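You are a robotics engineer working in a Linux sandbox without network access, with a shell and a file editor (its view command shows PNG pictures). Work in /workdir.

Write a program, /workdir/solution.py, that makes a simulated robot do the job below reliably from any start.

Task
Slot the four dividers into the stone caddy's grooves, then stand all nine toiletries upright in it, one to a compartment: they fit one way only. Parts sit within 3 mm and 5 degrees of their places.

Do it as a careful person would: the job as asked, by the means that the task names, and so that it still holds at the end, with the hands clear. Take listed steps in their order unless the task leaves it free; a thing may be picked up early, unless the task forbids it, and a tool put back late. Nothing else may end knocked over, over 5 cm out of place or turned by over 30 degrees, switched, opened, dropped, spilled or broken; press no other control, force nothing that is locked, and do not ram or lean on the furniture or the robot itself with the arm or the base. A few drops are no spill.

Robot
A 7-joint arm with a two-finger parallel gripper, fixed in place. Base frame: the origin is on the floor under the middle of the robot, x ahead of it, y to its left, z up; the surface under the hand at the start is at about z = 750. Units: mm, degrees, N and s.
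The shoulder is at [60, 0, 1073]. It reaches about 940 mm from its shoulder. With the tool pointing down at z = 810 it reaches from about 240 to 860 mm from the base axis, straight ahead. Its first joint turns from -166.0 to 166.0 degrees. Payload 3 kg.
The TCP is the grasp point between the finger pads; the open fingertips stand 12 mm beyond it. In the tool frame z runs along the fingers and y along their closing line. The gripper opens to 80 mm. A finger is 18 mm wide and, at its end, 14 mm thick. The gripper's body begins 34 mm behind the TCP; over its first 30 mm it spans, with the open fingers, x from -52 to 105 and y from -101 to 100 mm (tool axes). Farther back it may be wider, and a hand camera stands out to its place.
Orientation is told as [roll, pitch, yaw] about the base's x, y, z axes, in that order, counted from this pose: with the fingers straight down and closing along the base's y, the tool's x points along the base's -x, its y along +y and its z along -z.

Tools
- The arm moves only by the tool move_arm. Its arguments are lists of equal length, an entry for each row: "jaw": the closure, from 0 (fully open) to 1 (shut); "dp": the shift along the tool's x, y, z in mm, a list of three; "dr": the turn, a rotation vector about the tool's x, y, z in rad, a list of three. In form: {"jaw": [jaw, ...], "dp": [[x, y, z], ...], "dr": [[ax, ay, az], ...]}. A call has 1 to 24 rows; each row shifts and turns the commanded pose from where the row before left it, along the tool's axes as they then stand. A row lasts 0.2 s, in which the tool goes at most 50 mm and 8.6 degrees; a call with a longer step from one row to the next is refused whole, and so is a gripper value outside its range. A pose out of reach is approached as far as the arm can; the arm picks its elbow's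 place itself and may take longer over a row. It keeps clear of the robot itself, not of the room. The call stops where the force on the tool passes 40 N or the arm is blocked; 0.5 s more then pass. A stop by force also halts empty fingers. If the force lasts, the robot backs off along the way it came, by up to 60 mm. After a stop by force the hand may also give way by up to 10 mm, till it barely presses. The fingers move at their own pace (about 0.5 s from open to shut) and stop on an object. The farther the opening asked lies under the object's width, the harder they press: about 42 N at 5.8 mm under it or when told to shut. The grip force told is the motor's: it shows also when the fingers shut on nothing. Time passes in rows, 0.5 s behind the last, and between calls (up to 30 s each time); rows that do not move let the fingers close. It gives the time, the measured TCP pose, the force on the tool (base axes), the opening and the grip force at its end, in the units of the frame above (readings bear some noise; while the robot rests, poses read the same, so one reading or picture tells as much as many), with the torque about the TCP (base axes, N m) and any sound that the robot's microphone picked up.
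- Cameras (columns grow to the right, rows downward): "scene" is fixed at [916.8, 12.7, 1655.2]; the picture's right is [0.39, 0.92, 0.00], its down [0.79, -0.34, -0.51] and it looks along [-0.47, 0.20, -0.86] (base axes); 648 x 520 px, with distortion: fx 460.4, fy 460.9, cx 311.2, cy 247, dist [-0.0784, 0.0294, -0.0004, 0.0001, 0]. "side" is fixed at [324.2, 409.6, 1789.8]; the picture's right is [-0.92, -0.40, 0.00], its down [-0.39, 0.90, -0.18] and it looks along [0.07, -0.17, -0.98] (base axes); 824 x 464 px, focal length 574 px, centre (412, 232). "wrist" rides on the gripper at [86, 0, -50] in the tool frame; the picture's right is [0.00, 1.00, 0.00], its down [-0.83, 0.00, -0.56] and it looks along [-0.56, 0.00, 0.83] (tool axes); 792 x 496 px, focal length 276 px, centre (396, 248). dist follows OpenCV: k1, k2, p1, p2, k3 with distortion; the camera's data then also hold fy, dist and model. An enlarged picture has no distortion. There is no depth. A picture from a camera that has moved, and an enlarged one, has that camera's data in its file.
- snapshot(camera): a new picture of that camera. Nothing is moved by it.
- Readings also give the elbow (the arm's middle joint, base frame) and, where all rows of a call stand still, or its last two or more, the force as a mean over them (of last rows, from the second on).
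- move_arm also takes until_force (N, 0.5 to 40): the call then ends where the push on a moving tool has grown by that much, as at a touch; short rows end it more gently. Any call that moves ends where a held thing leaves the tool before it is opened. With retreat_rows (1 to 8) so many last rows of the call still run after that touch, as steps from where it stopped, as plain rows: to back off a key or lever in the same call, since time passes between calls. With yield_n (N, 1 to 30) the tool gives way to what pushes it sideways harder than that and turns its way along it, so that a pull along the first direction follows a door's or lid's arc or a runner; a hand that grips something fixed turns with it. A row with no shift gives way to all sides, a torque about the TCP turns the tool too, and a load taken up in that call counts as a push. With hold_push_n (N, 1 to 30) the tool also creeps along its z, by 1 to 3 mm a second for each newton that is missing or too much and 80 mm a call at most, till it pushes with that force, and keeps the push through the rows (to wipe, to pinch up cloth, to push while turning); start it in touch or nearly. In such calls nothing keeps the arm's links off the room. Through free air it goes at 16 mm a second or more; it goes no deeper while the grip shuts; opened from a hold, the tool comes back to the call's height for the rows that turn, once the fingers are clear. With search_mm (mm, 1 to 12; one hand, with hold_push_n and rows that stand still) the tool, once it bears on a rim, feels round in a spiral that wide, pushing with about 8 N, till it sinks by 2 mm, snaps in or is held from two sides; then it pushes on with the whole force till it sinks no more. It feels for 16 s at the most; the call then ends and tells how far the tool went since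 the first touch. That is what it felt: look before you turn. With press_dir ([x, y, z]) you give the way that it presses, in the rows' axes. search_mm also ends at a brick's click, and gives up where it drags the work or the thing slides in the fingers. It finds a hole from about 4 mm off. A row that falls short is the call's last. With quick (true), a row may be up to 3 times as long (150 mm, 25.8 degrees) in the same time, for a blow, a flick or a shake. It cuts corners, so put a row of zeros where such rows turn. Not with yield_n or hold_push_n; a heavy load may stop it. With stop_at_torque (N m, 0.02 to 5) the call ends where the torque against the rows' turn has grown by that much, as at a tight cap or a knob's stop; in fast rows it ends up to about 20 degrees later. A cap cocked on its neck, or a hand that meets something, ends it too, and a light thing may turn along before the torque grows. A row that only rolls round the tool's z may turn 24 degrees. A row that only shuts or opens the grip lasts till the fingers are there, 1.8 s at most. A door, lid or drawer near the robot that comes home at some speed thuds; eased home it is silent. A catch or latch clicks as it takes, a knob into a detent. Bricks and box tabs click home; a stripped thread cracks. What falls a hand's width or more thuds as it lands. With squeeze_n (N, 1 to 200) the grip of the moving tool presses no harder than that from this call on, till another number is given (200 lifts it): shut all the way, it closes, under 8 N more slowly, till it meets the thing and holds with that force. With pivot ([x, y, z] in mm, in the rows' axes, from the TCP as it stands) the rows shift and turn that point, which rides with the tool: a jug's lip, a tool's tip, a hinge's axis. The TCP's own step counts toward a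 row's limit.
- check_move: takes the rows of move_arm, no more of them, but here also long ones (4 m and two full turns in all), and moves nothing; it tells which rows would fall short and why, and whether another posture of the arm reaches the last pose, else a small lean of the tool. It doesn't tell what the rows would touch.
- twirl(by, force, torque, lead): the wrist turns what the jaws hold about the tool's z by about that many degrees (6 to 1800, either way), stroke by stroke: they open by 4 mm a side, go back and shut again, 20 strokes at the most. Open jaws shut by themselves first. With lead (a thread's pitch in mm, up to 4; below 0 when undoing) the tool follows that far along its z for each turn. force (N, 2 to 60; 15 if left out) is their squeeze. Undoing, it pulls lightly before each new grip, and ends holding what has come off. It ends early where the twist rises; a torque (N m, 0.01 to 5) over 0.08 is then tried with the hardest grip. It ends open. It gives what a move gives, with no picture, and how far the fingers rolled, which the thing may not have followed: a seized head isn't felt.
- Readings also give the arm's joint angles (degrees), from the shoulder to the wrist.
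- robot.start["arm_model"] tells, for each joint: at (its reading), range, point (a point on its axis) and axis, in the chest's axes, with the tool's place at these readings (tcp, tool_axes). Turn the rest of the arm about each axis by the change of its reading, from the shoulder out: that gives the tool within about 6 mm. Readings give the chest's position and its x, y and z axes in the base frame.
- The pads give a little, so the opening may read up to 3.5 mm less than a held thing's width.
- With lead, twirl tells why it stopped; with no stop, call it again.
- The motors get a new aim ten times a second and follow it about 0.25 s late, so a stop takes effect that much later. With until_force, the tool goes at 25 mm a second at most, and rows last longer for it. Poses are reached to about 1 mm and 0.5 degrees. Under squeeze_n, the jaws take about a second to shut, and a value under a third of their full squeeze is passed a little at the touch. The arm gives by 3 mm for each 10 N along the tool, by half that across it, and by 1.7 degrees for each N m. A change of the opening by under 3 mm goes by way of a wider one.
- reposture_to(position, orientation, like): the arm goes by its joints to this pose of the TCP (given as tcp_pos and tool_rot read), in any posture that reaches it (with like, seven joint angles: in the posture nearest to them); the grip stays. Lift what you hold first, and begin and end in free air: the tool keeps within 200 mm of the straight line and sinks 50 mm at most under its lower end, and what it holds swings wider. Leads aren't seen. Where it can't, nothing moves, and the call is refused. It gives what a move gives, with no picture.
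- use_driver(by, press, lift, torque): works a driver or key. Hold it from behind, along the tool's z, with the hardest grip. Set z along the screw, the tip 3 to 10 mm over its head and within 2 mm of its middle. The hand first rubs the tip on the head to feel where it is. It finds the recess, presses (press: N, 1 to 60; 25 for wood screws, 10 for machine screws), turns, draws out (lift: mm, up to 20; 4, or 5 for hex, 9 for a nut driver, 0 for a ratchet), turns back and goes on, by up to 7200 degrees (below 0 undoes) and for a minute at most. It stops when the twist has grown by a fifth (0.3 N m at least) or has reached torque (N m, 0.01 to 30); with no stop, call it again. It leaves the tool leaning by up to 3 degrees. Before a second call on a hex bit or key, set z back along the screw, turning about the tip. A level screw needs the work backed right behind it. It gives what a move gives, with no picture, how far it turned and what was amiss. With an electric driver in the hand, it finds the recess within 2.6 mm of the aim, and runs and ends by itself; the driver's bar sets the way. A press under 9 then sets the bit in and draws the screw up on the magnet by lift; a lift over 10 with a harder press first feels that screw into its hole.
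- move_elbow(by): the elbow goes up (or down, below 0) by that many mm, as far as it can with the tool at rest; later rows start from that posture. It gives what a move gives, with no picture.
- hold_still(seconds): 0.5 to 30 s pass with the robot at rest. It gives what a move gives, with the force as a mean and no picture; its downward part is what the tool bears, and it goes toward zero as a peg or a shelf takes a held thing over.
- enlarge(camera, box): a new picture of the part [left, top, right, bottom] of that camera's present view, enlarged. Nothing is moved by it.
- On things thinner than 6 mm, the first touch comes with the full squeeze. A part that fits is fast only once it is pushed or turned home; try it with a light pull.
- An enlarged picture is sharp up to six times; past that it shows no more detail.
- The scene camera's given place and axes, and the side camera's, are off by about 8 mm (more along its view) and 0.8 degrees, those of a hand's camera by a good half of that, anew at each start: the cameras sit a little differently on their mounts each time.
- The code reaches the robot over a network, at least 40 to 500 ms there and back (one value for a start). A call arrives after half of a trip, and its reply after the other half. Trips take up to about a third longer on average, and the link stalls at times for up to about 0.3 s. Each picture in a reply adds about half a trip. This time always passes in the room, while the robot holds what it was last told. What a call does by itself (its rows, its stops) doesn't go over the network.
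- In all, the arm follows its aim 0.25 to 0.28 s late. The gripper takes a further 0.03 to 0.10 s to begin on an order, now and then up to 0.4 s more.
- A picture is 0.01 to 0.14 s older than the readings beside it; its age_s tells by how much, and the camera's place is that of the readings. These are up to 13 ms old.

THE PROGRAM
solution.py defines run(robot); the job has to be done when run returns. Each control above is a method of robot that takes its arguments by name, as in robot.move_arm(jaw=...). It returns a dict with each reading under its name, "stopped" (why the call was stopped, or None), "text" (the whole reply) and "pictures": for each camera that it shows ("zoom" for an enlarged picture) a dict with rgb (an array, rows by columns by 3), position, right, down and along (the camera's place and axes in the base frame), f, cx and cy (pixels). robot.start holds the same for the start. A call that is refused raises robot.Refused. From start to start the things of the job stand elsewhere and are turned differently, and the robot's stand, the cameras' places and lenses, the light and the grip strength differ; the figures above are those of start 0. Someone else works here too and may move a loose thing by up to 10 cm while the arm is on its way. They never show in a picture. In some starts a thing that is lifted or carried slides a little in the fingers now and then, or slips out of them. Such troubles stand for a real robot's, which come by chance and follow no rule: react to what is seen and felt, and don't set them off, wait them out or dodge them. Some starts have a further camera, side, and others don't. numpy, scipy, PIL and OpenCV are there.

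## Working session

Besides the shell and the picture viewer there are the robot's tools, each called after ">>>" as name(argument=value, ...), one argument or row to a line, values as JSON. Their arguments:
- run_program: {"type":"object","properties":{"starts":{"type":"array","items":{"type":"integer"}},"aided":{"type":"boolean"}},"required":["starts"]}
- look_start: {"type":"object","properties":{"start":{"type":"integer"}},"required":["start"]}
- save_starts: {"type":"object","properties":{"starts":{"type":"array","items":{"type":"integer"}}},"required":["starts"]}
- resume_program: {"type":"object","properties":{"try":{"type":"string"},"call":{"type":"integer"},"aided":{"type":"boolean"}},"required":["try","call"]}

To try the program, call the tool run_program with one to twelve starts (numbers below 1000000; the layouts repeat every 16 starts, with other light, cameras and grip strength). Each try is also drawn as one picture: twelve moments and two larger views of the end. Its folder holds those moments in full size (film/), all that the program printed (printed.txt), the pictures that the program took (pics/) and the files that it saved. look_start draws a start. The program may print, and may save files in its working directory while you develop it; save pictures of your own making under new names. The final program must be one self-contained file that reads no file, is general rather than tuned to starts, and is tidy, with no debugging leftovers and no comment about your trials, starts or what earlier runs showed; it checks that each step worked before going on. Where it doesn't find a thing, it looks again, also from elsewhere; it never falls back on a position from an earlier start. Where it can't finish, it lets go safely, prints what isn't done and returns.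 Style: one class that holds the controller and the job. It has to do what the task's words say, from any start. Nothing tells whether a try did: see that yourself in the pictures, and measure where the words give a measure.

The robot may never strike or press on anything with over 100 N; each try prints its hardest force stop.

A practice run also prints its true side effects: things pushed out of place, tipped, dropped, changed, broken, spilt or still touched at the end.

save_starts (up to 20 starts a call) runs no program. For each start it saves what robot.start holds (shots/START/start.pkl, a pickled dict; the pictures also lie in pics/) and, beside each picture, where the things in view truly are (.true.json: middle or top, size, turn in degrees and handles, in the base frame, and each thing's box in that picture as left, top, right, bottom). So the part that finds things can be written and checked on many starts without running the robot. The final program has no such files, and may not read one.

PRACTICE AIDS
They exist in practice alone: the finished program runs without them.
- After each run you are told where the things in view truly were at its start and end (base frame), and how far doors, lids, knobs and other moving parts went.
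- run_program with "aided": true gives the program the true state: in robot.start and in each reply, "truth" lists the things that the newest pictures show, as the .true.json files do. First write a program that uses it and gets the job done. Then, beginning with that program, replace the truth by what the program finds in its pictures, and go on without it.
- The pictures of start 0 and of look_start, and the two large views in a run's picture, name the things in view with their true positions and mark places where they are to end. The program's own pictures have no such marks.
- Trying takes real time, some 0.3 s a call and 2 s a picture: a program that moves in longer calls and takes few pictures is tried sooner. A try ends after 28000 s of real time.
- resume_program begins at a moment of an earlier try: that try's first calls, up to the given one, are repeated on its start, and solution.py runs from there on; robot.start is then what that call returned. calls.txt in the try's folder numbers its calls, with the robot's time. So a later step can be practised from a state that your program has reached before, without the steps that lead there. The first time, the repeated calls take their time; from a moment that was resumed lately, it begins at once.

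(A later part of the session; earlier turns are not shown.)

```bash
cd /workdir; cat src/a_geom.py
```

```text
"""Slot four dividers into the stone caddy, then stand nine toiletries in its compartments.

Everything is located by fitting its known shape to the wrist camera's pictures.  A pose is a
4 x 4 matrix in the base frame; lengths are in mm and angles in degrees.  The caddy's frame has x
along its long side, y away from the dividers' racks, and z = 0 on the work board.
"""
from types import SimpleNamespace as Record

import cv2
import numpy as np
from numpy.linalg import inv, norm
from scipy.ndimage import maximum_filter1d
from scipy.spatial import KDTree
from scipy.spatial.transform import Rotation

# The work board and the caddy.
TABLE_Z = 750.0
BOARD_THICKNESS = 9.0
BOARD_MIDDLE, BOARD_HALF = np.array([0.0, -50.0]), np.array([290.0, 140.0])
OUTER_HALF, INNER_HALF = np.array([85.0, 77.0]), np.array([73.0, 65.0])
FLOOR, RIM = 10.0, 40.0
GROOVES = ((-25.0, 39.0), (-35.0, 9.0))
GROOVE_MOUTH, GROOVE_DEPTH = 7.7, 5.0
DIVIDER_THICKNESS, DIVIDER_HEIGHT, CHAMFER = 4.0, 30.0, 1.5
DIVIDER_LENGTHS = (155.0, 139.0)

# Regions round the caddy, as lower and upper corner: where loose things are looked for, where
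# they may be set aside, and where the hand may go.
SEARCH_AREA = np.array([[-462.0, -196.0], [490.0, 270.0]])
SPARE_AREA = np.array([[-410.0, -190.0], [420.0, 240.0]])
HAND_AREA = np.array([[-540.0, -700.0], [540.0, 268.0]])
WARDROBE_CORNER = (-458.0, 15.0)    # the arm has to stay to the right of it or in front of it
SAFE_HEIGHT = 146.0     # over the board: clears the tallest toiletry, wherever it stands
CARRY_CLEARANCE = 26.0
TIME_ALLOWED = 7000.0

# name: footprint, is round, body's height, edge radius, colour, cap's (diameter, top, colour)
TOILETRIES = {
    "cold cream jar": ((51, 51), True, 50, 2.0, "white", None),
    "lip balm": ((25, 25), True, 46, 2.0, "blue", (25, 64, "gold")),
    "soap carton": ((29, 51), False, 70, 0.8, "orange", None),
    "cotton bud box": ((43, 51), False, 80, 1.0, "teal", None),
    "nail polish": ((29, 37), False, 42, 4.5, "purple", (15, 80, "white")),
    "scent bottle": ((43, 25), False, 62, 3.5, "yellow", (18, 90, "gold")),
    "rose water bottle": ((57, 25), False, 78, 4.5, "red", (20, 102, "white")),
    "talc tin": ((57, 37), False, 98, 5.0, "pink", (26, 114, "white")),
    "hair oil bottle": ((37, 37), True, 96, 4.0, "green", (20, 120, "yellow")),
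}

# colour: hue, its tolerance, least and most saturation, with the caddy's stone taken as grey
COLOURS = {
    "white": (0, 900, -1.0, 0.24), "blue": (218, 28, 0.28, 2.0), "gold": (36, 24, 0.45, 2.0),
    "orange": (24, 14, 0.60, 2.0), "teal": (180, 32, 0.25, 2.0), "purple": (287, 32, 0.28, 2.0),
    "yellow": (46, 13, 0.60, 2.0), "red": (358, 15, 0.55, 2.0), "pink": (342, 27, 0.20, 0.58),
    "green": (112, 38, 0.30, 2.0), "wood": (25, 18, 0.33, 2.0),
}
LABELLED, LABEL_SIZE = ("red", "green", "yellow", "pink"), 45.0     # bodies with a paper label

# The arm: shoulder to elbow, elbow to wrist, and from the wrist across and along the tool's axis.
UPPER_ARM, FOREARM, WRIST_OFFSET, TOOL_LENGTH = 326.6, 392.8, 88.0, 207.0
UPPER_ARM_BEND, FOREARM_BEND = 14.6, 12.1
EASY_SPAN, FULL_SPAN = 704.0, 718.5
ROLL_RANGE = (-200.0, 110.0)
FULL_OPENING, PICK_SLACK, RELEASE_SLACK = 80.0, 12.0, 7.0
FINGERTIPS = np.array([[-9.0, 0.0, 12.0], [9.0, 0.0, 12.0]])
# Grips: how far the tool leans about its closing line, and how far it stops short.
PITCHES = [(pitch, 0) for pitch in (0, -10, 10, -20, 20, -30, 30, -38, 38, -45, 45, -53, 53)]
PITCHES += [(-50, 5), (50, 5)]
# How far a fit may shift a thing along and turn it about three axes: from a rough guess, between
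# the pads, and hardly at all.
LOOSE, IN_HAND = (5, 5, 5, 8, 8, 8), (1.5, 0.2, 1.5, 0.1, 1.5, 0.1)
UNMOVED = (0.1, 0.1, 0.1, 0.05, 0.05, 0.05)
# The merit of a fit, from 0 to 1: enough to look closer, to confirm a pose, to take a new one.
HINTED, CONFIRMED, FOUND = 0.17, 0.38, 0.5
# The stages on a fallen thing's way to its seat, and the cost of a way that doesn't get there.
LYING, ON_END, STANDING = range(3)
DEAD_END = 2000.0
UP = np.array([0.0, 0.0, 1.0])
DOWN = np.diag([-1.0, 1.0, -1.0, 1.0])


# ---------------------------------------------------------------- poses and solids

def shift(*offset):
    pose = np.eye(4)
    pose[:3, 3] = np.ravel(offset)
    return pose


def spin(vector):
    """The turn by a rotation vector in degrees."""
    pose = np.eye(4)
    pose[:3, :3] = cv2.Rodrigues(np.radians(np.asarray(vector, float)))[0]
    return pose


def turn(axis, degrees):
    return spin(np.eye(3)["xyz".index(axis)] * degrees)


def turn_of(pose):
    """The rotation vector of a pose, in degrees."""
    return Rotation.from_matrix(pose[:3, :3]).as_rotvec(degrees=True)


def apply(pose, points):
    return np.asarray(points, float) @ pose[:3, :3].T + pose[:3, 3]


def unit(vectors):
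    return vectors / (norm(vectors, axis=-1, keepdims=True) + 1e-12)


def raised(pose, height):
    return shift(0, 0, height) @ pose


def placed(pose, point, where):
    """The pose shifted so that its own `point` comes to lie at `where`."""
    return shift(where - apply(pose, point)) @ pose


def flipped(thing, pose, axis):
    """A thing's pose after half a turn about one of its own axes, through its middle."""
    return pose @ placed(turn(axis, 180), thing.middle, thing.middle)


def alike(pose, others, radius):
    """Which of the other poses are within a radius of the pose, and turned about the same way."""
    errors = inv(pose) @ others
    return (norm(errors[:, :3, 3], axis=1) < radius) & (np.trace(errors, axis1=1, axis2=2) > 3.9)


def pointing_down(closing):
    """The tool's axes for a closing line, with the fingers as near to straight down as may be."""
    frame, under = np.eye(4), unit(closing * closing[2] - UP)
    frame[:3, :3] = np.c_[np.cross(closing, under), closing, under]
    return frame


def angle_between(a, b):
    return np.degrees(np.arccos(np.clip(np.sum(a * b, axis=-1), -1, 1)))


def bearing(vector):
    return np.degrees(np.arctan2(vector[1], vector[0]))


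def wrapped(degrees):
    return (degrees + 180) % 360 - 180


def twist_of(tool):
    """How far a tool that points more or less down is turned about the vertical."""
    upright = tool @ DOWN
    return bearing((upright[0, 0] + upright[1, 1], upright[1, 0] - upright[0, 1]))


def ramp(value, zero, one):
    return np.clip((value - zero) / (one - zero), 0, 1)


def by_merit(fit):
    return fit[0]


def by_cost(move):
    return move.cost


def lattice(*axes):
    """Every combination of the given coordinates, the first one running slowest."""
    return np.stack(np.meshgrid(*axes, indexing="ij"), -1).reshape(-1, len(axes)).astype(float)


def square(radius, step=3.0):
    """Level offsets that fill a square."""
    return lattice(*[np.arange(-radius, radius + 1, step)] * 2, [0])


def solid(x, y, z, round=False, edge=0.0, colour=None):
    """A box, or a cylinder along z, given by its extents; `core` is it without the edge radius."""
    low, high = np.array([sorted(x), sorted(y), sorted(z)], float).T
    mid, half = (low + high) / 2, (high - low) / 2
    if round:
        angles = np.radians(np.arange(0, 360, 7.5))
        corners = np.array([(np.cos(a), np.sin(a), end) for a in angles for end in (-1, 1)])
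    else:
        corners = lattice((-1, 1), (-1, 1), (-1, 1))
    return Record(mid=mid, half=half, round=round, edge=edge, colour=colour,
                  core=mid + corners * (half - edge))


def skin(part):
    """Points at most 7 mm apart all over a solid."""
    points = lattice(*[np.linspace(-1, 1, int(half / 3.5) + 2) for half in part.half])
    points = points[np.abs(points).max(1) == 1]
    if part.round:
        points[:, :2] = unit(points[:, :2]) * np.abs(points[:, :2]).max(1, keepdims=True)
    return part.mid + points * part.half


def gaps(parts, points):
    """How far each point is at least from the solids; below zero inside them."""
    least = np.full(len(points), np.inf)
    for part in parts:
        offset = np.abs(points - part.mid)
        if part.round:
            offset[:, :2] = np.hypot(offset[:, :1], offset[:, 1:2])
        least = np.minimum(least, (offset - part.half).max(1))
    return least


def first_hits(eye, points, screens, margin):
    """At what share of their length the rays from the eye to the points meet one of the screens,
    a list of (pose, solid)."""
    if not screens or not len(points):
        return np.full(len(points), np.inf)
    frames = np.array([shift(-part.mid) @ inv(pose) for pose, part in screens])
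    half = np.array([part.half for _, part in screens])[:, None] + margin
    rounds = np.array([part.round for _, part in screens])
    start = (frames[:, :3, :3] @ eye + frames[:, :3, 3])[:, None]
    ray = (points - eye) @ frames[:, :3, :3].transpose(0, 2, 1) + 1e-9
    enter, leave = (-np.sign(ray) * half - start) / ray, (np.sign(ray) * half - start) / ray
    if rounds.any():
        foot, along = start[rounds, :, :2], ray[rounds, :, :2]
        a, b = (along ** 2).sum(2), (foot * along).sum(2)
        root = np.sqrt(np.maximum(b * b - a * ((foot ** 2).sum(2) - half[rounds, :, 0] ** 2), 0))
        enter[rounds, :, :2] = ((-b - root) / a)[..., None]
        leave[rounds, :, :2] = ((-b + root) / a)[..., None]
    enter, leave = enter.max(2), leave.min(2)
    return np.where((enter < leave) & (leave > 0), enter, np.inf).min(0)


def screened(eye, points, screens, margin):
    """Which points the screens hide from the eye."""
    return first_hits(eye, points, screens, margin) < 1 - 1.5 / norm(points - eye, axis=1)


def fingers(opening):
    """The fingers' solids in the tool's frame."""
    steps = ((0, 14, -8, 12, 9), (6, 21, -21, -8, 10), (12, 27, -34, -18, 11))
    return [solid((-wide, wide), (side * (opening / 2 + inner), side * (opening / 2 + outer)),
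                  (back, front))
            for side in (-1, 1) for inner, outer, back, front, wide in steps]


# The rest of the hand in the tool's frame: palm, its back, block, camera, stalk and wrist.
PALM = [solid((-25, 25), (-102, 102), (-60, -34)), solid((-32, 32), (-104, 104), (-125, -60)),
        solid((-52, -25), (-18, 18), (-98, -42)), solid((76, 116), (-15, 15), (-86, -46)),
        solid((25, 80), (-6, 6), (-110, -68)), solid((-50, 50), (-50, 50), (-260, -105))]
PALM_SKIN = np.vstack([points for part in PALM for points in (part.core, skin(part)[::5])])
FINGER_SKIN = np.vstack([skin(part) for part in fingers(1.0)])
# The room that the forearm's end needs, in a frame with x along it and z along the wrist's hinge.
FOREARM_END = [solid((-60, 60), (-60, 60), (-60, 130), True),
               solid((-200, 0), (-57, 57), (-50, 125))]
FOREARM_SKIN = np.vstack([skin(part)[::23] for part in FOREARM_END])
WRIST_CAMERA = shift(86.1, 0, -49.6) @ turn("y", -34.2) @ turn("z", 90)
CADDY_WALLS = (
    [solid((s * INNER_HALF[0], s * OUTER_HALF[0]), (-OUTER_HALF[1], OUTER_HALF[1]), (0, RIM))
     for s in (-1, 1)]
    + [solid((-OUTER_HALF[0], OUTER_HALF[0]), (s * INNER_HALF[1], s * OUTER_HALF[1]), (0, RIM))
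       for s in (-1, 1)])
CADDY_SKIN = np.vstack([skin(wall) for wall in CADDY_WALLS])
RACK_SKIN = np.vstack([skin(solid((s * 43, s * 58), (-11, 11), (0, 12))) for s in (-1, 1)])
# The far corners of the work area, which belong to the crockery and the towel tray.
KEEP_OUT = [solid((383, 700), (90, 400), (-10, 95)), solid((-500, -262), (145, 400), (-10, 22))]


def hand_skin(opening):
    spread = np.sign(FINGER_SKIN) * (0, opening / 2, 0)
    return np.vstack([FINGER_SKIN + spread, PALM_SKIN])


def rim_edges(outer):
    """Points and directions along the caddy's rim: inside and round the grooves, or outside."""
    points, directions = [], []
    for axis in (0, 1):
        end, wall = (OUTER_HALF if outer else INNER_HALF)[[axis, 1 - axis]]
        corners = [(-end, wall)]
        for groove in () if outer else GROOVES[axis]:
            left, right = groove - GROOVE_MOUTH / 2, groove + GROOVE_MOUTH / 2
            corners += [(left, wall), (left, wall + GROOVE_DEPTH),
                        (right, wall + GROOVE_DEPTH), (right, wall)]
        for side in (-1, 1):
            line = (np.array(corners + [(end, wall)]) * (1, side))[:, [axis, 1 - axis]]
            for a, b in zip(line, line[1:]):
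                length = norm(b - a)
                for along in np.linspace(1.5, length - 1.5, max(2, int(length / 2.5))):
                    points.append([*(a + unit(b - a) * along), RIM])
                    directions.append([*unit(b - a), 0])
    return np.array(points), np.array(directions)


def compartments(axis):
    """The middle and the width of the caddy's three columns (axis 0) or rows (axis 1)."""
    first, second = GROOVES[axis]
    half = DIVIDER_THICKNESS / 2
    spans = ((-INNER_HALF[axis], first - half), (first + half, second - half),
             (second + half, INNER_HALF[axis]))
    return [((low + high) / 2, high - low) for low, high in spans]


def make_thing(name, parts, round, seats, notches=()):
    """A loose thing: its frame stands under its foot, `seats` are its places in the caddy.

    `pose` is None while it isn't known, `lost_at` is where it last slipped from the fingers, and
    `doubted_at` is where a look failed to confirm it.  `way_known` tells that its ends have been
    told apart.  `fumbles` are tool poses that failed to grip it, `strokes` the pushes it has had.
    """
    height = parts[-1].mid[2] + parts[-1].half[2]
    return Record(name=name, parts=parts, round=round, seats=np.array(seats), notches=notches,
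                  height=height, middle=height / 2 * UP,
                  skin=np.vstack([skin(part) for part in parts]),
                  pose=None, lost_at=None, doubted_at=None, way_known=False, fumbles=[],
                  strokes=[])


def make_dividers():
    """The long dividers, which go in first with their notches up, and then the short ones."""
    dividers = []
    for axis, (name, length) in enumerate(zip(("long", "short"), DIVIDER_LENGTHS)):
        end, half = length / 2, DIVIDER_THICKNESS / 2
        body = solid((-end, end), (-half, half), (0, DIVIDER_HEIGHT), colour="wood")
        body.core = np.vstack([
            lattice((-end, end), (-half, half), (CHAMFER, DIVIDER_HEIGHT - CHAMFER)),
            lattice((CHAMFER - end, end - CHAMFER), (-half, half), (0, DIVIDER_HEIGHT))])
        seats = [shift(0, groove, FLOOR) if axis == 0 else shift(groove, 0, FLOOR) @ turn("z", 90)
                 for groove in GROOVES[1 - axis]]
        notch_level = DIVIDER_HEIGHT * (0.75, 0.25)[axis]
        notches = [np.array([groove, 0, notch_level]) for groove in GROOVES[axis]]
        dividers += [make_thing(name + " divider", [body], False, seats, notches) for _ in seats]
    return dividers


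def make_toiletries():
    """The toiletries, shortest first, each with the tightest compartment that takes it."""
    toiletries = []
    for name, ((width, depth), round, height, edge, colour, cap) in TOILETRIES.items():
        parts = [solid((-width / 2, width / 2), (-depth / 2, depth / 2), (0, height),
                       round, edge, colour)]
        if cap:
            across = (-cap[0] / 2, cap[0] / 2)
            parts.append(solid(across, across, (height, cap[1]), True, 1.2, cap[2]))
        x, y = (min((room, middle) for middle, room in compartments(axis) if room > size)[1]
                for axis, size in enumerate((width, depth)))
        seats = [shift(x, y, FLOOR) @ turn("z", yaw) for yaw in range(0, 360, 15 if round else 180)]
        toiletries.append(make_thing(name, parts, round, seats))
    return sorted(toiletries, key=lambda thing: thing.height)
```

```bash
cd /workdir; sed -n 1,330p src/d_plan.py
```

```text
    # ------------------------------------------------------------ moving

    def take_reply(self, reply):
        self.reply, self.width = reply, reply["width"]
        self.wrench = np.r_[reply.get("mean force", reply["force"]), reply["ft_torque"]]
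        pose = shift(reply["tcp_pos"])
        pose[:3, :3] = Rotation.from_euler("xyz", reply["tool_rot"], degrees=True).as_matrix()
        self.tool = pose @ DOWN

    def set_opening(self, opening):
        jaw = float(np.clip(1 - opening / FULL_OPENING, 0, 1))
        if jaw == self.jaw:
            return
        self.jaw, still = jaw, [[0, 0, 0]] * 2
        for _ in range(3):
            self.take_reply(self.robot.move_arm(jaw=[jaw] * 2, dp=still, dr=still))
            if not self.reply["stopped"]:
                return
            self.aim = self.tool

    def follow(self, poses, step=40.0, **guard):
        """Move the tool through the poses.  Returns False if a guarded move met something."""
        path = [self.aim]
        for pose in poses:
            start = path[-1]
            stride, swing = pose[:3, 3] - start[:3, 3], turn_of(inv(start) @ pose)
            count = int(np.ceil(max(norm(stride) / step, norm(swing) / 8.3) - 1e-3))
            path += [shift(stride * k / count) @ start @ spin(swing * k / count)
                     for k in range(1, count + 1)]
        if len(path) > 1 and not guard:
            path += path[-1:] * 3       # rows that stand still, in which the arm catches up
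        for first in range(0, len(path) - 1, 24):
            stretch = path[first:first + 25]
            rows = [inv(a) @ b for a, b in zip(stretch, stretch[1:])]
            self.take_reply(self.robot.move_arm(
                jaw=[self.jaw] * len(rows), dp=[row[:3, 3].tolist() for row in rows],
                dr=[np.radians(turn_of(row)).tolist() for row in rows], **guard))
            error, stopped = inv(stretch[-1]) @ self.tool, self.reply["stopped"]
            astray = norm(error[:3, 3]) > 12 or norm(turn_of(error)) > 5
            self.aim = self.tool if stopped or astray else stretch[-1]
            self.check_grip()
            if stopped and guard:
                way = unit((stretch[-1] - stretch[0])[:3, 3])
                self.aim = shift(way * (way @ (self.tool - stretch[0])[:3, 3])) @ stretch[0]
                return False
            if stopped or astray:
                raise RuntimeError(f"the arm didn't get there ({stopped})")
        return True

    def creep(self, tool):
        """A short step to a pose, in which the arm's steady error is learnt and allowed for."""
        self.follow([shift(self.trim) @ tool], 5)
        self.trim += 0.35 * (tool - self.tool)[:3, 3]

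    def check_grip(self):
        thing = self.held
        if thing is not None:
            thing.pose = self.tool @ self.hold
            if self.width < DIVIDER_THICKNESS / 2:
                self.held, thing.pose, thing.lost_at = None, None, thing.pose
                raise RuntimeError(f"the {thing.name} slipped out of the fingers")

    def posture(self, tools):
        """The arm with its elbow up: the wrist's `span` from the shoulder, the last joint's `roll`,
        whether the joints are `able` to keep within their ranges, and the `forearm`'s frame."""
        along, across = tools[..., :3, 2], tools[..., :3, 1]
        hub = tools[..., :3, 3] - TOOL_LENGTH * along - self.shoulder
        hinge = unit(np.cross(UP, hub))
        for _ in range(5):
            wrist = hub - WRIST_OFFSET * unit(np.cross(along, hinge))
            span, ahead = norm(wrist, axis=-1), unit(wrist * (1, 1, 0))
            reach = np.clip(span, 100, FULL_SPAN)
            upper, lower = (
                np.degrees(np.arccos((reach ** 2 + near ** 2 - far ** 2) / (2 * reach * near)))
                for near, far in ((UPPER_ARM, FOREARM), (FOREARM, UPPER_ARM)))
            slope = 90 - angle_between(unit(wrist), UP)
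            pitch = np.radians(slope - lower - FOREARM_BEND)[..., None]
            forearm, side = ahead * np.cos(pitch) + UP * np.sin(pitch), np.cross(UP, ahead)
            hinge = unit(np.cross(forearm, along))
            sense = np.sign(np.sum(hinge * side, -1) + 0.3)
            hinge = hinge * sense[..., None]
        roll = wrapped(45 + np.degrees(np.arctan2(np.sum(np.cross(hinge, across) * along, -1),
                                                  np.sum(hinge * across, -1)))) - 45
        bend, swivel = sense * angle_between(forearm, along), angle_between(hinge, side)
        able = ((span < FULL_SPAN) & (roll > ROLL_RANGE[0]) & (roll < ROLL_RANGE[1])
                & (90 - slope - upper - UPPER_ARM_BEND < 96)
                & (upper + lower + UPPER_ARM_BEND + FOREARM_BEND < 168)
                & (bend > -22) & (swivel < 50 + 50 * ramp(bend, 10, 35)))
        frame = tools.copy()
        frame[..., :3, :] = np.stack(
            [forearm, np.cross(hinge, forearm), hinge, wrist + self.shoulder], -1)
        return Record(span=span, roll=roll, able=able, forearm=frame)

    def trespass(self, points, margin=0.0):
        """The level shift that brings points into the hand's area and clear of the wardrobe."""
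        local = apply(inv(self.caddy), points)[:, :2]
        inward = (np.maximum(HAND_AREA[0] - local.min(0), 0)
                  + np.minimum(HAND_AREA[1] - local.max(0), 0))
        right, front = (local - WARDROBE_CORNER).T * [[1], [-1]] - margin
        inward[0] = max(inward[0], -(right + 3 * np.maximum(front, 0)).min())
        return self.caddy[:3, :2] @ inward

    def within_reach(self, tool, span):
        """The pose drawn toward the robot till it is within reach and clear of the room."""
        for _ in range(3):
            excess = max(self.posture(tool).span - span, 0)
            tool = shift(1.1 * excess * unit((self.shoulder - tool[:3, 3]) * (1, 1, 0))) @ tool
        return shift(self.trespass(self.arm_skin(tool, FULL_OPENING), 20)) @ tool

    def way_across(self, goal):
        """Poses from the tool's to the goal, turning the way round that the last joint allows."""
        ends = self.aim, goal
        twists = [twist_of(end) for end in ends]
        swings = [turn_of(turn("z", -twist) @ end @ DOWN) for twist, end in zip(twists, ends)]
        azimuths = [bearing(end[:3, 3] - self.shoulder) for end in ends]
        allowed = (azimuths[1] - azimuths[0]
                   - self.posture(goal).roll + self.reply["joint angles"][6])
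        sweep = allowed + wrapped(twists[1] - twists[0] - allowed)
        stride, swing = goal[:3, 3] - self.aim[:3, 3], swings[1] - swings[0]
        count = int(max(norm(stride) / 36, np.hypot(sweep, norm(swing)) / 7.5)) + 1
        between = []
        for part in np.arange(1, count) / count:
            lean = 1 - ramp(abs(sweep), 15, 60) * ramp(abs(part - 0.5), 0.5, 0.25)
            between.append(shift(self.aim[:3, 3] + part * stride)
                           @ turn("z", twists[0] + part * sweep)
                           @ spin(lean * (swings[0] + part * swing)) @ DOWN)
        span = max(EASY_SPAN, *self.posture(np.array(ends)).span)
        return [self.aim] + [self.within_reach(pose, span) for pose in between] + [goal]

    def safe_levels(self, path):
        """The heights for the TCP along a path.  The empty hand keeps above all that may stand in
        its way.  A load is carried low, with room to slide and to swing down; it rises for the
        things that it passes, and sinks again only where the arm's reach demands it."""
        if self.held is None:
            points = hand_skin(self.width)
            tops = [apply(thing.pose, thing.skin)[:, 2].max() + 14
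                    for thing in self.things if thing.pose is not None]
            top = max([self.caddy[2, 3] + SAFE_HEIGHT] + tops)
            return np.full(len(path), top - min((points @ pose[2, :3]).min() for pose in path))
        step = 5.0

        def cells(spots):
            local = apply(inv(self.caddy), spots)[:, :2]
            return tuple(np.clip(local / step + 150, 0, 299).astype(int).T)

        tops = np.vstack([self.obstacles(self.held).points]
                         + [apply(self.caddy, skin(part)) for part in KEEP_OUT])
        heights = np.full((300, 300), self.caddy[2, 3] + 6, np.float32)
        np.maximum.at(heights, cells(tops), tops[:, 2])
        heights = cv2.dilate(heights, cv2.getStructuringElement(cv2.MORPH_ELLIPSE, (9, 9)))
        if any(thing.pose is None for thing in self.toiletries):
            heights = np.maximum(heights, self.caddy[2, 3] + SAFE_HEIGHT - CARRY_CLEARANCE)
        middle, levels = apply(self.hold, self.held.middle), []
        for pose in path:
            load = apply(pose @ self.hold, self.held.skin)
            body = np.vstack([self.arm_skin(pose, self.width), load])
            levels.append(pose[2, 3] + (heights[cells(body)] - body[:, 2]).max()
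                          + CARRY_CLEARANCE + 1.8 * norm(pose[:2, :3] @ middle))
        levels = maximum_filter1d(levels, 3)
        x, y, z = (self.posture(np.array(path)).forearm[:, :3, 3] - self.shoulder).T
        headroom = np.sqrt(np.maximum(EASY_SPAN ** 2 - x ** 2 - y ** 2, 0)) - z
        highest = np.maximum(np.maximum.accumulate(levels), self.aim[2, 3])
        return np.maximum(levels, np.minimum(highest, np.array(path)[:, 2, 3] + headroom))

    def rise(self, level=None):
        """Go straight up, slowly at first, to a level or else to the lowest safe one."""
        rise = (level or self.safe_levels([self.aim])[0]) - self.aim[2, 3]
        if rise > 2:
            self.follow([raised(self.aim, height) for height in (3, 8, 15, 23, 32, 45, 65)
                         if height < rise] + [raised(self.aim, rise)], 25)

    def travel(self, goal):
        """Rise, and go across to the goal or to the lowest safe pose above it."""
        path = self.way_across(goal)
        levels = self.safe_levels(path)
        self.rise(levels[0])
        self.follow([raised(pose, max(level - pose[2, 3], 0))
                     for pose, level in zip(path[1:], levels[1:])], 25 if self.held else 40)
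        drift = inv(self.aim) @ self.tool       # relative steps let the true command wander off
        self.aim = self.aim @ shift(drift[:3, 3] / 2) @ spin(turn_of(drift) / 2)

    # ------------------------------------------------------------ planning

    def seated(self, thing):
        """Whether a thing is known to be in its place in the caddy."""
        if thing.pose is None or thing is self.held or not thing.way_known:
            return False
        errors = inv(self.caddy @ thing.seats) @ thing.pose
        if thing.round:
            askew = angle_between(errors[:, :3, 2], UP)
        else:
            askew = Rotation.from_matrix(errors[:, :3, :3]).magnitude() * 180 / np.pi
        near = norm(errors[:, :3, 3], axis=1) < (2.5 if thing.round else 3.2)
        return bool((near & (askew < 4.0)).any())

    def free_seats(self, thing):
        seats = self.caddy @ thing.seats
        for other in self.dividers:
            if other is not thing and other.name == thing.name and self.seated(other):
                seats = seats[norm(seats[:, :3, 3] - other.pose[:3, 3], axis=1) > 10]
        return seats

    def obstacles(self, thing):
        """Points on everything but the thing.  `owners` index `movable`, and are below zero for
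        the caddy, its dividers and the racks; `firm` marks all that is in its place."""
        others = [other for other in self.things if other is not thing and other.pose is not None]
        fixed = [apply(self.caddy, CADDY_SKIN), *self.racks]
        movable, clouds, firm = [], [], [True]
        for other in others:
            if other.notches and self.seated(other):
                fixed.append(apply(other.pose, other.skin))
            else:
                movable.append(other)
                clouds.append(apply(other.pose, other.skin))
                firm.append(self.seated(other))
        counts = [len(cloud) for cloud in [np.vstack(fixed)] + clouds]
        return Record(points=np.vstack(fixed + clouds), firm=np.repeat(firm, counts),
                      owners=np.repeat(np.arange(-1, len(movable)), counts), movable=movable)

    def effort(self, tools, steepest):
        """What tool poses cost the arm; infinite where it can't take them."""
        arm, tilt = self.posture(tools), angle_between(tools[..., :3, 2], -UP)
        cost = (tilt / 16) ** 2 + 12 * ramp(arm.span, EASY_SPAN - 15, FULL_SPAN) ** 2
        return np.where(arm.able & (tilt < steepest), cost, np.inf)

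    def arm_skin(self, tool, opening):
        """Points all over the hand and the forearm's end, those on the fingers first."""
        return np.vstack([apply(tool, hand_skin(opening)),
                          apply(self.posture(tool).forearm, FOREARM_SKIN)])

    def crowding(self, tool, opening, obstacles, grazing=False):
        """What it costs to lower the hand to a pose, and the things that have to make way for it.

        If `grazing`, the fingertips may touch the ground.
        """
        points = self.arm_skin(tool, opening)
        local, heights = apply(inv(self.caddy), points), points[:, 2] - self.ground(points)
        heights[:len(FINGER_SKIN)] += 5 * grazing
        if heights.min() < 2.5 or gaps(KEEP_OUT, local).min() < 5 or self.trespass(points).any():
            return np.inf, []
        near, room = apply(inv(tool), obstacles.points), np.full(len(obstacles.points), 99.0)
        close = (np.abs(near - (30, 0, -120)) < (100, 118, 146)).all(1)
        room[close] = gaps(fingers(opening) + PALM, near[close])
        high = obstacles.points[:, 2] > points[-len(FOREARM_SKIN):, 2].min() - 20
        if high.any():
            near = apply(inv(self.posture(tool).forearm), obstacles.points[high])
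            room[high] = np.minimum(room[high], gaps(FOREARM_END, near))
        firm = obstacles.firm
        owners = np.unique(obstacles.owners[room < np.where(firm, 1.5, 5)])
        if (owners < 0).any():
            return np.inf, []
        blockers = [obstacles.movable[owner] for owner in owners]
        return (6 * ramp(room[firm].min(), 6, 1.5) + 6 * ramp(room[~firm].min(initial=99), 16, 5)
                + sum(400 if self.seated(other) else 100 for other in blockers)), blockers

    def ease(self, tools, opening, obstacles):
        """What the cheapest of some tool poses costs."""
        return min((effort + self.crowding(tool, opening, obstacles)[0]
                    for tool, effort in zip(tools, self.effort(tools, 58)) if effort < np.inf),
                   default=np.inf)

    def divider_pinches(self, thing):
        """Where to pinch a divider: (point, closing line, width, cost, whether fit for a seat)."""
        _, across, upward = thing.pose[:3, :3].T
        end = thing.parts[0].half[0]
        for along in (0, -7, 7, -14, 14, -35, 35, -56, 56, 2 - end, end - 2):
            central = abs(along) + end < 85
            for depth in (4, 0):
                for level in (DIVIDER_HEIGHT - depth, depth):
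                    yield (apply(thing.pose, (along, 0, level)), across, DIVIDER_THICKNESS,
                           abs(along) / 14 + 4 - depth, central)
            if abs(along) not in (7, 14):
                yield (apply(thing.pose, (along, 0, DIVIDER_HEIGHT / 2)), upward, DIVIDER_HEIGHT,
                       abs(along) / 28, True)

    def toiletry_pinches(self, thing, level):
        """Where to pinch a toiletry, in the same form: just under its uppermost faces, and near
        their ends too if it doesn't rest level."""
        axes = thing.pose[:3, :3].T
        vertical = np.abs(axes[:, 2]).argmax()
        top = axes[vertical] * np.sign(axes[vertical, 2])
        if thing.round and vertical != 2:
            for rise in (0, thing.parts[0].half[0] - 9):
                yield apply(thing.pose, thing.middle) + rise * UP, axes[2], thing.height, 5, False
        for part in thing.parts:
            rises = [(part.half[vertical] - depth, 0.015 * (12 - depth) ** 2)
                     for depth in (-3, 2, 7, 12)]
            if part.round and vertical == 2:
                lines = [(thing.pose[:3, :3] @ turn("z", yaw)[:3, 0], top, 2 * part.half[0], 0)
                         for yaw in range(0, 180, 15)]
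            elif part.round:
                rises = [(0, 0.0), (4, 0.3), (8, 1.0)]
                tops = [apply(spin(lean * axes[2]), unit(UP - axes[2, 2] * axes[2]))
                        for lean in (0, -14, 14)]
                lines = [(np.cross(axes[2], up), up, 2 * part.half[0], part.half[2]) for up in tops]
            else:
                lines = [(axes[axis], top, 2 * part.half[axis], part.half[3 - axis - vertical])
                         for axis in range(3) if axis != vertical]
            for line, up, width, half_length in lines:
                extent = max(half_length - 14, 0) // 7
                asides = [(7 * k, True) for k in np.arange(-extent, extent + 1)]
                if half_length and not level:
                    asides += [(half_length - 4, False), (4 - half_length, False)]
                for aside, central in asides:
                    point = apply(thing.pose, part.mid) + aside * np.cross(line, up)
                    lever = norm(np.cross(point - apply(thing.pose, thing.parts[0].mid), up))
                    for rise, cost in rises:
                        firm = central and rise < part.half[vertical]
                        cost += (lever / 22) ** 2 + 8 * (not firm) + 8 * abs(line[2]) * level
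                        yield point + rise * up, line, width, cost, firm

    def grips(self, thing):
        """The ways to take hold of a thing where it is.

        A thing that lies askew may also be pinched with a level hand, which then squares it up.
        A grip is `exact` if it is known well enough to put the thing in a tight place.
        """
        pitches = np.array([turn("y", pitch) @ shift(0, 0, -short) for pitch, short in PITCHES])
        shorts = np.array(PITCHES)[:, 1]
        level, rows = self.levelled(thing, thing.pose) is not None, []
        pinches = (self.divider_pinches(thing) if thing.notches
                   else self.toiletry_pinches(thing, level))
        for point, line, width, cost, exact in pinches:
            if width + PICK_SLACK > FULL_OPENING or abs(line[2]) > 0.82:
                continue
            for closing in (line, -line):
                square_on = shift(point) @ pointing_down(closing) @ pitches
                ways = [(square_on, 0)]
                if abs(closing[2]) > 0.1:
```

```bash
cd /workdir; sed -n 330,620p src/d_plan.py; cat src/e_job.py
```

```text
                if abs(closing[2]) > 0.1:
                    ways.append((shift(point) @ pointing_down(unit(closing * (1, 1, 0))) @ pitches,
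                                 4 + 12 * abs(closing[2])))
                for tools, extra in ways:
                    for tool, square_tool, short in zip(tools, square_on, shorts):
                        lift = np.eye(4)
                        if thing.notches and width == DIVIDER_HEIGHT:   # no deeper than its back
                            face = thing.pose[:3, 1] * np.sign(thing.pose[2, 1])
                            depth = ((point - apply(square_tool, FINGERTIPS)) @ face).max()
                            lift = shift(face * max(depth - DIVIDER_THICKNESS / 2 - 0.5, 0))
                        rows.append((lift @ tool, inv(lift @ square_tool) @ thing.pose, width,
                                     cost + extra + short / 2, exact and level))
        tools, holds, widths, costs, exact = map(np.array, zip(*rows))
        costs = costs + self.effort(tools, 58)
        for fumble in thing.fumbles:
            costs += 20 * alike(fumble, tools, 10)
        return Record(tools=tools, holds=holds, widths=widths, costs=costs, exact=exact)

    def present_grip(self, exact):
        return Record(tools=self.tool[None], holds=self.hold[None], widths=np.array([self.width]),
                      costs=np.zeros(1), exact=np.array([exact]))

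    def pick_opening(self, thing, tool, hold, width):
        """The opening with which the hand fits round a thing, as it is and as held; or None."""
        def fits(pose, span):
            return gaps(fingers(span + RELEASE_SLACK) + PALM, apply(pose, thing.skin)).min() > 1.9

        if fits(hold, width):
            for span in np.arange(width, FULL_OPENING - PICK_SLACK + 0.1, 8)[:5]:
                if fits(inv(tool) @ thing.pose, span):
                    return span + PICK_SLACK
        return None

    def best_move(self, thing, grips, targets, prices, exact=False, steepest=58):
        """The cheapest grip and target, with the things in the way; None if there is none."""
        rows = np.flatnonzero(np.isfinite(grips.costs) & (grips.exact | (not exact)))
        if not len(rows) or not len(targets):
            return None
        tools, holds, widths = grips.tools[rows], grips.holds[rows], grips.widths[rows]
        places = targets @ inv(holds)[:, None]
        totals = grips.costs[rows, None] + prices + self.effort(places, steepest)
        totals += np.abs(self.posture(places).roll - self.posture(tools).roll[:, None]) / 300
        obstacles, known, best, least = self.obstacles(thing), {}, None, np.inf
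        for row in np.argsort(totals.min(1)):
            if totals[row].min() >= least:
                break
            width, opening, picking = widths[row], None, (0, [])
            grazing = bool(thing.notches) and width > DIVIDER_HEIGHT / 2
            if thing is not self.held:
                opening = self.pick_opening(thing, tools[row], holds[row], width)
                if opening is None:
                    continue
                picking = self.crowding(tools[row], opening, obstacles, grazing)
            for column in np.argsort(totals[row]):
                cost, place = totals[row, column] + picking[0], places[row, column]
                if cost >= least:
                    break
                key = (width, *np.round(place[:3] * (30, 30, 30, 1)).ravel())
                if key not in known:
                    known[key] = self.crowding(place, width + RELEASE_SLACK, obstacles, grazing)
                if cost + known[key][0] < least:
                    least = cost + known[key][0]
                    best = Record(thing=thing, approach=inv(thing.pose) @ tools[row],
                                  hold=holds[row], width=width, opening=opening, cost=least,
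                                  exact=exact, target=targets[column], stroke=None,
                                  path=[tools[row], place],
                                  blockers=picking[1] + known[key][1])
        return best

    def spare_poses(self, thing, rest, shunned):
        """Poses for a thing, turned from `rest` about the vertical, at the best free spots, and
        their prices.  A thing that is in the way has to go well clear of the `shunned` points."""
        step = 5.0
        axes = [np.arange(low, high + 1, step) for low, high in SPARE_AREA.T]
        local = lattice(*axes, [0])
        spots = apply(self.caddy, local)
        spots[:, 2] = self.ground(spots)
        room = KDTree(self.obstacles(thing).points[:, :2]).query(spots[:, :2])[0]
        brink = (local[:, :2] - SPARE_AREA[0]).min(1)       # the table ends to the left and front
        toll = 8 * ramp(room, 110, 15) ** 2 + (12 if thing.round else 4) * ramp(brink, 60, 0)
        off_edge = np.abs((np.abs(local[:, :2] - BOARD_MIDDLE) - BOARD_HALF).max(1))
        off_caddy = (np.abs(local[:, :2]) - OUTER_HALF).max(1)
        toll[(room < 15) | (off_edge < 4) | (gaps(KEEP_OUT, local) < 20)
             | (off_caddy < (110 if len(shunned) and not thing.notches else 15))] = np.inf
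        if len(shunned):
            low = shunned[shunned[:, 2] < self.caddy[2, 3] + thing.height + 25]
            toll[KDTree(low[:, :2]).query(spots[:, :2])[0] < 35] = np.inf
        toll = toll.reshape(len(axes[0]), -1)
        carriage = (norm(spots - thing.pose[:3, 3], axis=1) / 120
                    + 8 * ramp(norm((spots - self.shoulder)[:, :2], axis=1), 620, 800))
        poses, chosen = [], []
        for yaw in range(0, 360, 30):
            turned = placed(turn("z", yaw) @ rest, thing.middle, np.zeros(3))
            shape, footprint = apply(turned, thing.skin), np.zeros((37, 37), np.uint8)
            corners = np.round(shape[:, 1::-1] / step + 18).astype(np.int32)
            cv2.fillConvexPoly(footprint, cv2.convexHull(corners), 1)
            prices = cv2.dilate(toll, footprint, borderValue=np.inf).ravel() + carriage
            for _ in range(15):
                best = prices.argmin()
                if np.isfinite(prices[best]):
                    poses.append(shift(spots[best] - self.caddy[:3, 3] - shape[:, 2].min() * UP)
                                 @ self.caddy @ turned)
                    chosen.append(prices[best])
                prices[norm(spots - spots[best], axis=1) < 50] = np.inf
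        return np.array(poses), np.array(chosen)

    def leaning_poses(self, thing):
        """Poses, and their prices, of a divider that stands on an end and leans on the caddy.

        From there, unlike from lying flat, it can be gripped by its faces.
        """
        obstacles, poses, prices = self.obstacles(thing), [], []
        others = KDTree(obstacles.points[len(CADDY_SKIN):, :2])
        regrips = [shift(along, 0, DIVIDER_HEIGHT) @ turn("z", yaw) @ DOWN @ turn("y", pitch)
                   for along in (-56, 56) for yaw in (0, 180) for pitch in (-45, 45)]
        for side, along in lattice(range(4), (-50, 0, 50)):
            foot = (self.caddy @ turn("z", 90 * side)
                    @ shift(OUTER_HALF[int(side) % 2] + 7.5, along, 0) @ turn("y", -6))
            if others.query(foot[:2, 3])[0] < 16:
                continue
            on_end = (foot @ shift(0, 0, thing.parts[0].half[0]) @ turn("z", 90) @ turn("y", 90)
                      @ shift(-thing.middle))
            for pose in [on_end] + [flipped(thing, on_end, axis) for axis in "xyz"]:
                poses.append(pose)
                prices.append(self.ease(pose @ regrips, 16, obstacles))
        return np.array(poses), np.array(prices)

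    def lying_poses(self, thing, shunned):
        """Sets of poses, with their prices, of a thing that is laid down at a spare spot."""
        upright = abs(thing.pose[2, 2])
        step = 180 if thing.notches else 90 if not thing.round else 45 if upright > 0.9 else 15
        rests = [turn("x", 90) @ turn("z", roll) for roll in range(0, 360, step)]
        rests += [turn("x", 180)] * (len(thing.parts) == 1)
        rests.sort(key=lambda rest: -rest[2, :3] @ thing.pose[2, :3])
        obstacles = self.obstacles(thing)
        for rest in rests[:1 if upright < 0.3 else 5]:
            poses, prices = self.spare_poses(thing, rest, shunned)
            for index, pose in enumerate(() if len(shunned) else poses):
                if thing.notches:
                    spot, ways = apply(pose, thing.middle) + 16 * UP, (pose[:3, 0], -pose[:3, 0])
                else:
                    spot, ways = apply(pose, (0, 0, thing.height - 12)) + 8 * UP, (pose[:3, 2],)
                regrips = [shift(spot) @ turn("z", bearing(way)) @ turn("y", 45) @ DOWN
                           for way in ways]
                prices[index] += min(self.ease(np.array(regrips), 60, obstacles), 250)
            yield poses, prices + 400 * (rest[2, 2] < -0.5)

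    def onward(self, thing, pose, stage):
        """What the rest of the way costs a thing that is put down in a pose of some stage."""
        before = thing.pose, thing.way_known, self.held
        thing.pose, thing.way_known, self.held = pose, True, None
        move = self.plan(thing, self.grips(thing), lowest=stage + 1)
        thing.pose, thing.way_known, self.held = before
        return np.inf if move is None else move.cost

    def seating(self, thing, grips):
        """The move straight to a seat, if there is one.  What lies over the seat blocks it."""
        move = self.best_move(thing, grips, self.free_seats(thing), 0, True, 32)
        if move is None:
            return []
        obstacles = self.obstacles(thing)
        column = apply(inv(move.target), obstacles.points) * (1, 1, 0) + thing.parts[0].mid
        owners = np.unique(obstacles.owners[(gaps(thing.parts, column) < 0) & ~obstacles.firm])
        move.blockers = move.blockers + [obstacles.movable[owner] for owner in owners]
        return [move]

    def staging(self, thing, grips, poses, prices, stage):
        """The cheapest move to one of the poses that leads on; else a dear one that doesn't."""
        if len(poses) and thing is not self.held:
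            prices[alike(thing.pose, poses, 30)] = np.inf
        moves = []
        while len(moves) < 5 and all(move.cost > DEAD_END for move in moves):
            move = self.best_move(thing, grips, poses, prices)
            if move is None:
                break
            move.cost += 25 + min(self.onward(thing, move.target, stage), DEAD_END)
            moves.append(move)
            prices[alike(move.target, poses, 130)] = np.inf
        return moves

    def plan(self, thing, grips, shunned=(), lowest=LYING):
        """The first move of a thing's cheapest way into the caddy, or None.

        The way may lead through the stages from `lowest` up: lying, on end, standing at a spare
        spot.  If there are points to shun, it has to begin with a move to a spot clear of them.
        """
        def stages():
            yield STANDING, self.spare_poses(thing, np.eye(4), shunned)
            if thing.pose[2, 2] < 0.95 and lowest <= ON_END and thing.notches and not len(shunned):
                yield ON_END, self.leaning_poses(thing)
            if thing.pose[2, 2] < 0.95 and lowest <= LYING:
                yield from ((LYING, option) for option in self.lying_poses(thing, shunned))

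        moves = []
        if thing.way_known and not len(shunned):
            moves += self.seating(thing, grips)
        if lowest <= STANDING and all(move.cost > 400 for move in moves):
            for stage, option in stages():
                moves += self.staging(thing, grips, *option, stage)
                if any(move.cost < 250 - 75 * stage for move in moves):
                    break
        return min(moves, key=by_cost, default=None)

    def pushing_poses(self, thing, way):
        """Poses for the shut fingers just behind a thing, to push it along a way."""
        points, hand = apply(thing.pose, thing.skin), fingers(2) + PALM
        centre, tools = apply(thing.pose, thing.parts[0].mid), []
        for lean, yaw in lattice((0, -20, 20, -40, 40), range(0, 360, 90)):
            tool = spin(lean * way) @ turn("z", bearing(way) + yaw) @ DOWN
            tool = placed(tool, FINGERTIPS.mean(0), centre - (3 - abs(lean) / 8) * UP)
            for distance in range(110, 0, -2):
                near = apply(inv(tool), points + distance * way)
                if gaps(hand, near).min() < 4:
                    if gaps(fingers(2), near).min() < 4:
                        tools.append(shift(-distance * way) @ tool)
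                    break
        return tools

    def free_length(self, thing, way, obstacles):
        """How far a thing can slide along a way, within the work area."""
        least = None
        for distance in range(0, 130, 5):
            pose = shift(distance * way) @ thing.pose
            local = apply(inv(self.caddy) @ pose, thing.skin)
            middle = local[:, :2].mean(0)
            harm = (np.sum(gaps(thing.parts, apply(inv(pose), obstacles.points)) < -1)
                    + np.sum(gaps(KEEP_OUT, local) < 20)
                    + np.max([SPARE_AREA[0] + 15 - middle, middle - SPARE_AREA[1], (0, 0)]))
            least = harm if least is None else min(least, harm)
            if harm > least + 2:
                break
        return distance

    def pushing(self, thing, tool, stroke, obstacles):
        """The move that pushes a thing by a stroke, with the fingers starting at a pose."""
        path = [shift(part * stroke) @ tool for part in np.linspace(0, 1, 6)]
        move = Record(thing=thing, stroke=stroke, path=path, blockers=[], opening=2.0,
                      target=shift(stroke - 8 * unit(stroke)) @ thing.pose,
                      cost=self.effort(np.array(path), 58).max())
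        for pose in path:
            if move.cost < np.inf:
                cost, blockers = self.crowding(pose, move.opening, obstacles)
                move.cost += cost / 3
                move.blockers += blockers
        return move

    def best_push(self, thing):
        """For a thing that leaves the fingers no room: the cheapest push to where it can be
        taken, or None."""
        obstacles, pose, moves = self.obstacles(thing), thing.pose, []
        for yaw in range(0, 360, 30):
            way = apply(turn("z", bearing(self.caddy[:3, 0]) + yaw), (1, 0, 0))
            tools = self.pushing_poses(thing, way)
            longest = self.free_length(thing, way, obstacles) if tools else 0
            for length in range(20, longest + 1, 25):
                move = min((self.pushing(thing, tool, length * way, obstacles) for tool in tools),
                           key=by_cost)
                if move.cost == np.inf:
                    break
                thing.pose = move.target
                taking = self.best_move(thing, self.grips(thing), move.target[None], 0)
                thing.pose = pose
                if taking is not None:
                    move.cost += (taking.cost + length / 8
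                                  + 40 * thing.round * norm(np.cross(way, pose[:3, 2]))
                                  + 40 * sum(unit(stroke) @ way > 0.8 for stroke in thing.strokes))
                    moves.append(move)
        return min(moves, key=by_cost, default=None)

    def clearing(self, move, shunned, depth):
        """The move itself if nothing is in its way, else one that clears its way; or None."""
        if move is None or not move.blockers:
            return move
        shunned = np.vstack([np.reshape(shunned, (-1, 3)), apply(move.target, move.thing.skin)]
                            + [self.arm_skin(tool, move.opening) for tool in move.path])
        for blocker in move.blockers if depth else ():
            aside = self.plan(blocker, self.grips(blocker), shunned)
            first = self.clearing(aside, shunned, depth - 1)
            if first is not None:
                return first
        return None

    def next_move(self, thing):
        """The move that brings a thing on, or first one that clears the way for it; or None."""
        move = self.clearing(self.plan(thing, self.grips(thing)), (), 3)
        if move is None and thing.pose[2, 2] < 0.95 and len(thing.strokes) < 6:
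            return self.clearing(self.best_push(thing), (), 2)
        return move

    # ------------------------------------------------------------ handling

    def pick_up(self, move):
        """Take hold of a thing.  Returns False if a last look shows that something has changed."""
        thing = move.thing
        self.set_opening(FULL_OPENING)
        self.travel(thing.pose @ move.approach)
        if not self.review(thing):
            return False
        tool = thing.pose @ move.approach
        way_out = -pointing_down(tool[:3, 1])[:3, 2]
        depth = ((apply(thing.pose, thing.skin) - tool[:3, 3]) @ way_out).max()
        clear = shift((depth + 20) * way_out) @ tool
        thing.fumbles.append(tool)
        self.set_opening(move.opening)
        self.follow([raised(clear, max(self.aim[2, 3] - clear[2, 3], 0))])
        if not (self.follow([clear], 15, until_force=6) and self.still_there(thing)
                and self.follow([shift(6 * way_out) @ tool], 15, until_force=6)):
            raise RuntimeError(f"the {thing.name} isn't clear to take where it was seen")
        self.trim, idle = np.zeros(3), None
        for distance in (4.2, 2.8, 1.4, 0):
            self.creep(shift(distance * way_out) @ tool)
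            idle = self.wrench if idle is None else idle
            if (self.wrench - idle)[2] > 2:
                break
        self.set_opening(0)
        square_on = np.allclose(move.approach @ move.hold, np.eye(4), atol=0.01)
        misfit = abs(self.width - move.width + 1)
        if self.width < DIVIDER_THICKNESS / 2 or misfit > (3 if square_on else 7):
            thing.pose, thing.lost_at = None, thing.pose
            raise RuntimeError(f"the fingers didn't close on the {thing.name}")
        self.held = thing
        if not self.note_hold(move.hold, square_on):
            self.held, thing.pose, thing.lost_at = None, None, thing.pose
            raise RuntimeError(f"the {thing.name} doesn't sit in the fingers as it should")
        thing.fumbles.clear()
        for other in self.things:
            other.doubted_at = None
        return True

    def lower(self, target):
        """Lower the held thing in short steps, giving way where it rubs, and stepping aside where
        it catches.  Tells if it has come to stand."""
        thing, aside = self.held, np.zeros(3)
        entry = RIM - FLOOR if self.ground(apply(target, thing.middle)) > self.caddy[2, 3] else 0

        def tool_at(height):
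            return shift(aside + height * UP) @ target @ inv(self.hold)

        self.follow([tool_at(max(self.aim[2, 3] - tool_at(0)[2, 3], entry + 13))])
        if not self.follow([tool_at(entry + 12)], 10, until_force=6):
            return False
        self.trim, idle, hops = np.zeros(3), [], 0
        for height in (entry + 9.5, entry + 7, entry + 4.5):
            self.creep(tool_at(height))
            idle.append(self.wrench)
        while hops < 9:
            height -= 3 if 4.5 < height < entry - 5 else 1.4
            self.creep(tool_at(height))
            force, torque = np.split(self.wrench - np.median(idle, 0), 2)
            sideways, points = force * (1, 1, 0), apply(thing.pose, thing.skin)
            foot = np.r_[points[:, :2].mean(0), points[:, 2].min()]
            tipping = np.cross(UP, torque - np.cross(foot - self.tool[:3, 3], force) / 1000)
            self.trim += 0.15 * sideways
            aside += 0.08 * sideways * (norm(sideways) > 0.8)
            left = thing.pose[2, 3] - target[2, 3]
            if force[2] < 2.2 + 0.3 * hops + 0.8 * norm(sideways) and norm(tipping) < 0.15:
                if height < -9:
                    return not entry and self.touch_down()
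                continue
            centred = not thing.round or norm((thing.pose - target)[:2, 3]) < 1.6
            if not entry or (left < 2.5 and centred) or (left < 9 and hops > 3):
                return True
            hops += 1
            if left > 2.5:
                aside -= 0.7 * unit(tipping) * ramp(norm(tipping), 0.02, 0.07)
            if left > entry - 4 and hops > 2:
                aside += apply(turn("z", 137 * hops), (0.35 * hops, 0, 0))
            height = left + 2.5
            self.creep(tool_at(height))
        return False

    def set_down(self, move):
        """Carry the held thing to its target and let go of it there."""
        thing, failures = self.held, 0
        for _ in range(6):
            self.travel(move.target @ inv(self.hold))
            edgewise = thing.notches and self.width > DIVIDER_HEIGHT / 2
            seen = self.check_hold(0.07 if failures or edgewise else 0.18)
            slide = self.hold @ inv(move.hold)
            swing = norm(turn_of(slide))
            if norm(slide[:3, 3]) > 4 or swing > 4 or (move.exact and not seen):
                move = self.plan(thing, self.present_grip(move.exact and seen and swing < 8))
                if move is None or move.blockers:
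                    raise RuntimeError(f"the {thing.name} has shifted too far in the fingers")
            elif self.lower(move.target):
                self.let_go(move.target)
                return
            elif (failures := failures + 1) == 2:
                break
        raise RuntimeError(f"the {thing.name} doesn't go into its place")

    def let_go(self, target):
        """Open the fingers a little, rise, and see where the thing has come to rest."""
        thing, self.held = self.held, None
        thing.pose = target
        cost = self.crowding(self.tool, self.width + 2 * RELEASE_SLACK, self.obstacles(thing))[0]
        self.set_opening(self.width + 0.7 + RELEASE_SLACK * (2 if cost < 4 else 1))
        self.rise()
        self.set_opening(FULL_OPENING)
        merit, thing.pose = self.refit(thing, [self.picture(apply(target, thing.skin))], 3)
        askew = any(self.levelled(thing, pose) is None for pose in (target, thing.pose))
        if merit < CONFIRMED or askew:
            thing.pose, thing.lost_at = None, target
            self.study_closely(thing, target)

    def push(self, move):
        """Push a thing out of a tight place with the shut fingers, and see where it has got to."""
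        thing, tool = move.thing, move.path[0]
        thing.strokes.append(move.stroke)
        self.travel(tool)
        if not self.review(thing):
            return
        self.set_opening(move.opening)
        thing.pose, thing.lost_at = None, thing.pose
        if self.follow([tool], 15, until_force=6):
            self.follow(move.path[-1:], 5, until_force=12)
            thing.lost_at = shift((self.tool - tool)[:3, 3] * (1, 1, 0)) @ thing.lost_at
            self.follow([shift(-4 * unit(move.stroke)) @ self.aim])
        self.rise()
        self.set_opening(FULL_OPENING)
        self.study_closely(thing, thing.lost_at)

    def put_aside(self):
        """Put what is held down at a spare spot."""
        self.rise()
        self.check_hold()
        move = self.plan(self.held, self.present_grip(False))
        if move is not None and not move.blockers:
            self.set_down(move)

    def touch_down(self):
        """Sink slowly till the held thing or the hand meets something.  Tells if they did."""
        return not self.follow([raised(self.aim, TABLE_Z - self.aim[2, 3])], 2.5, until_force=3)

    def put_down_here(self):
        self.touch_down()
        self.let_go(self.held.pose)

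    def withdraw(self):
        self.set_opening(max(self.width + RELEASE_SLACK, FULL_OPENING * (1 - self.jaw)))
        self.rise()

    def attempt(self, step):
        """Take a step that may fail without more ado."""
        try:
            step()
        except Exception as setback:
            print(f"Setback: {setback}.")

    def recover(self):
        """After a setback: put down what is held, and get the hand clear."""
        for remedy in (self.put_aside, self.put_down_here, self.withdraw, self.withdraw):
            if (self.held is None) == (remedy == self.withdraw):
                self.attempt(remedy)

    # ------------------------------------------------------------ the job

    def advance(self, thing):
        """Make one move toward putting a thing in its place.  Tells if there was one to make."""
        if not thing.way_known and thing.notches:
            self.study_closely(thing, thing.pose)
        elif not thing.way_known and self.levelled(thing, thing.pose) is not None:
            self.study_label(thing)
        move = self.next_move(thing)
        if move is None:
            return False
        if move.stroke is not None:
            self.push(move)
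        elif self.pick_up(move):
            self.set_down(move)
        return True

    def put_away(self, thing):
        """Work on a thing till it is seen in its place.  Tells if it got there."""
        unsure, lost = False, 0
        for _ in range(24):
            if self.reply["time"] > TIME_ALLOWED:
                break
            try:
                if unsure or len(self.missing()) > lost:
                    self.survey()
                    unsure, lost = False, len(self.missing())
                if thing.pose is None or self.seated(thing) or not self.advance(thing):
                    break
            except Exception as setback:
                print(f"Setback: {setback}.")
                self.recover()
                unsure = True
        return self.seated(thing)

    def run(self):
        if not self.find_caddy():
            print("Not done: the caddy wasn't found.")
            return
        for _ in range(3):
            if all(self.put_away(thing) for thing in self.dividers):
                for thing in self.toiletries:
                    self.put_away(thing)
                self.attempt(self.inspect)
            if all(self.seated(thing) for thing in self.things):
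                print("Done: four dividers and nine toiletries are in the caddy.")
                return
        print("Not in the caddy:", ", ".join(t.name for t in self.things if not self.seated(t)))


def run(robot):
    CaddyJob(robot).run()
```

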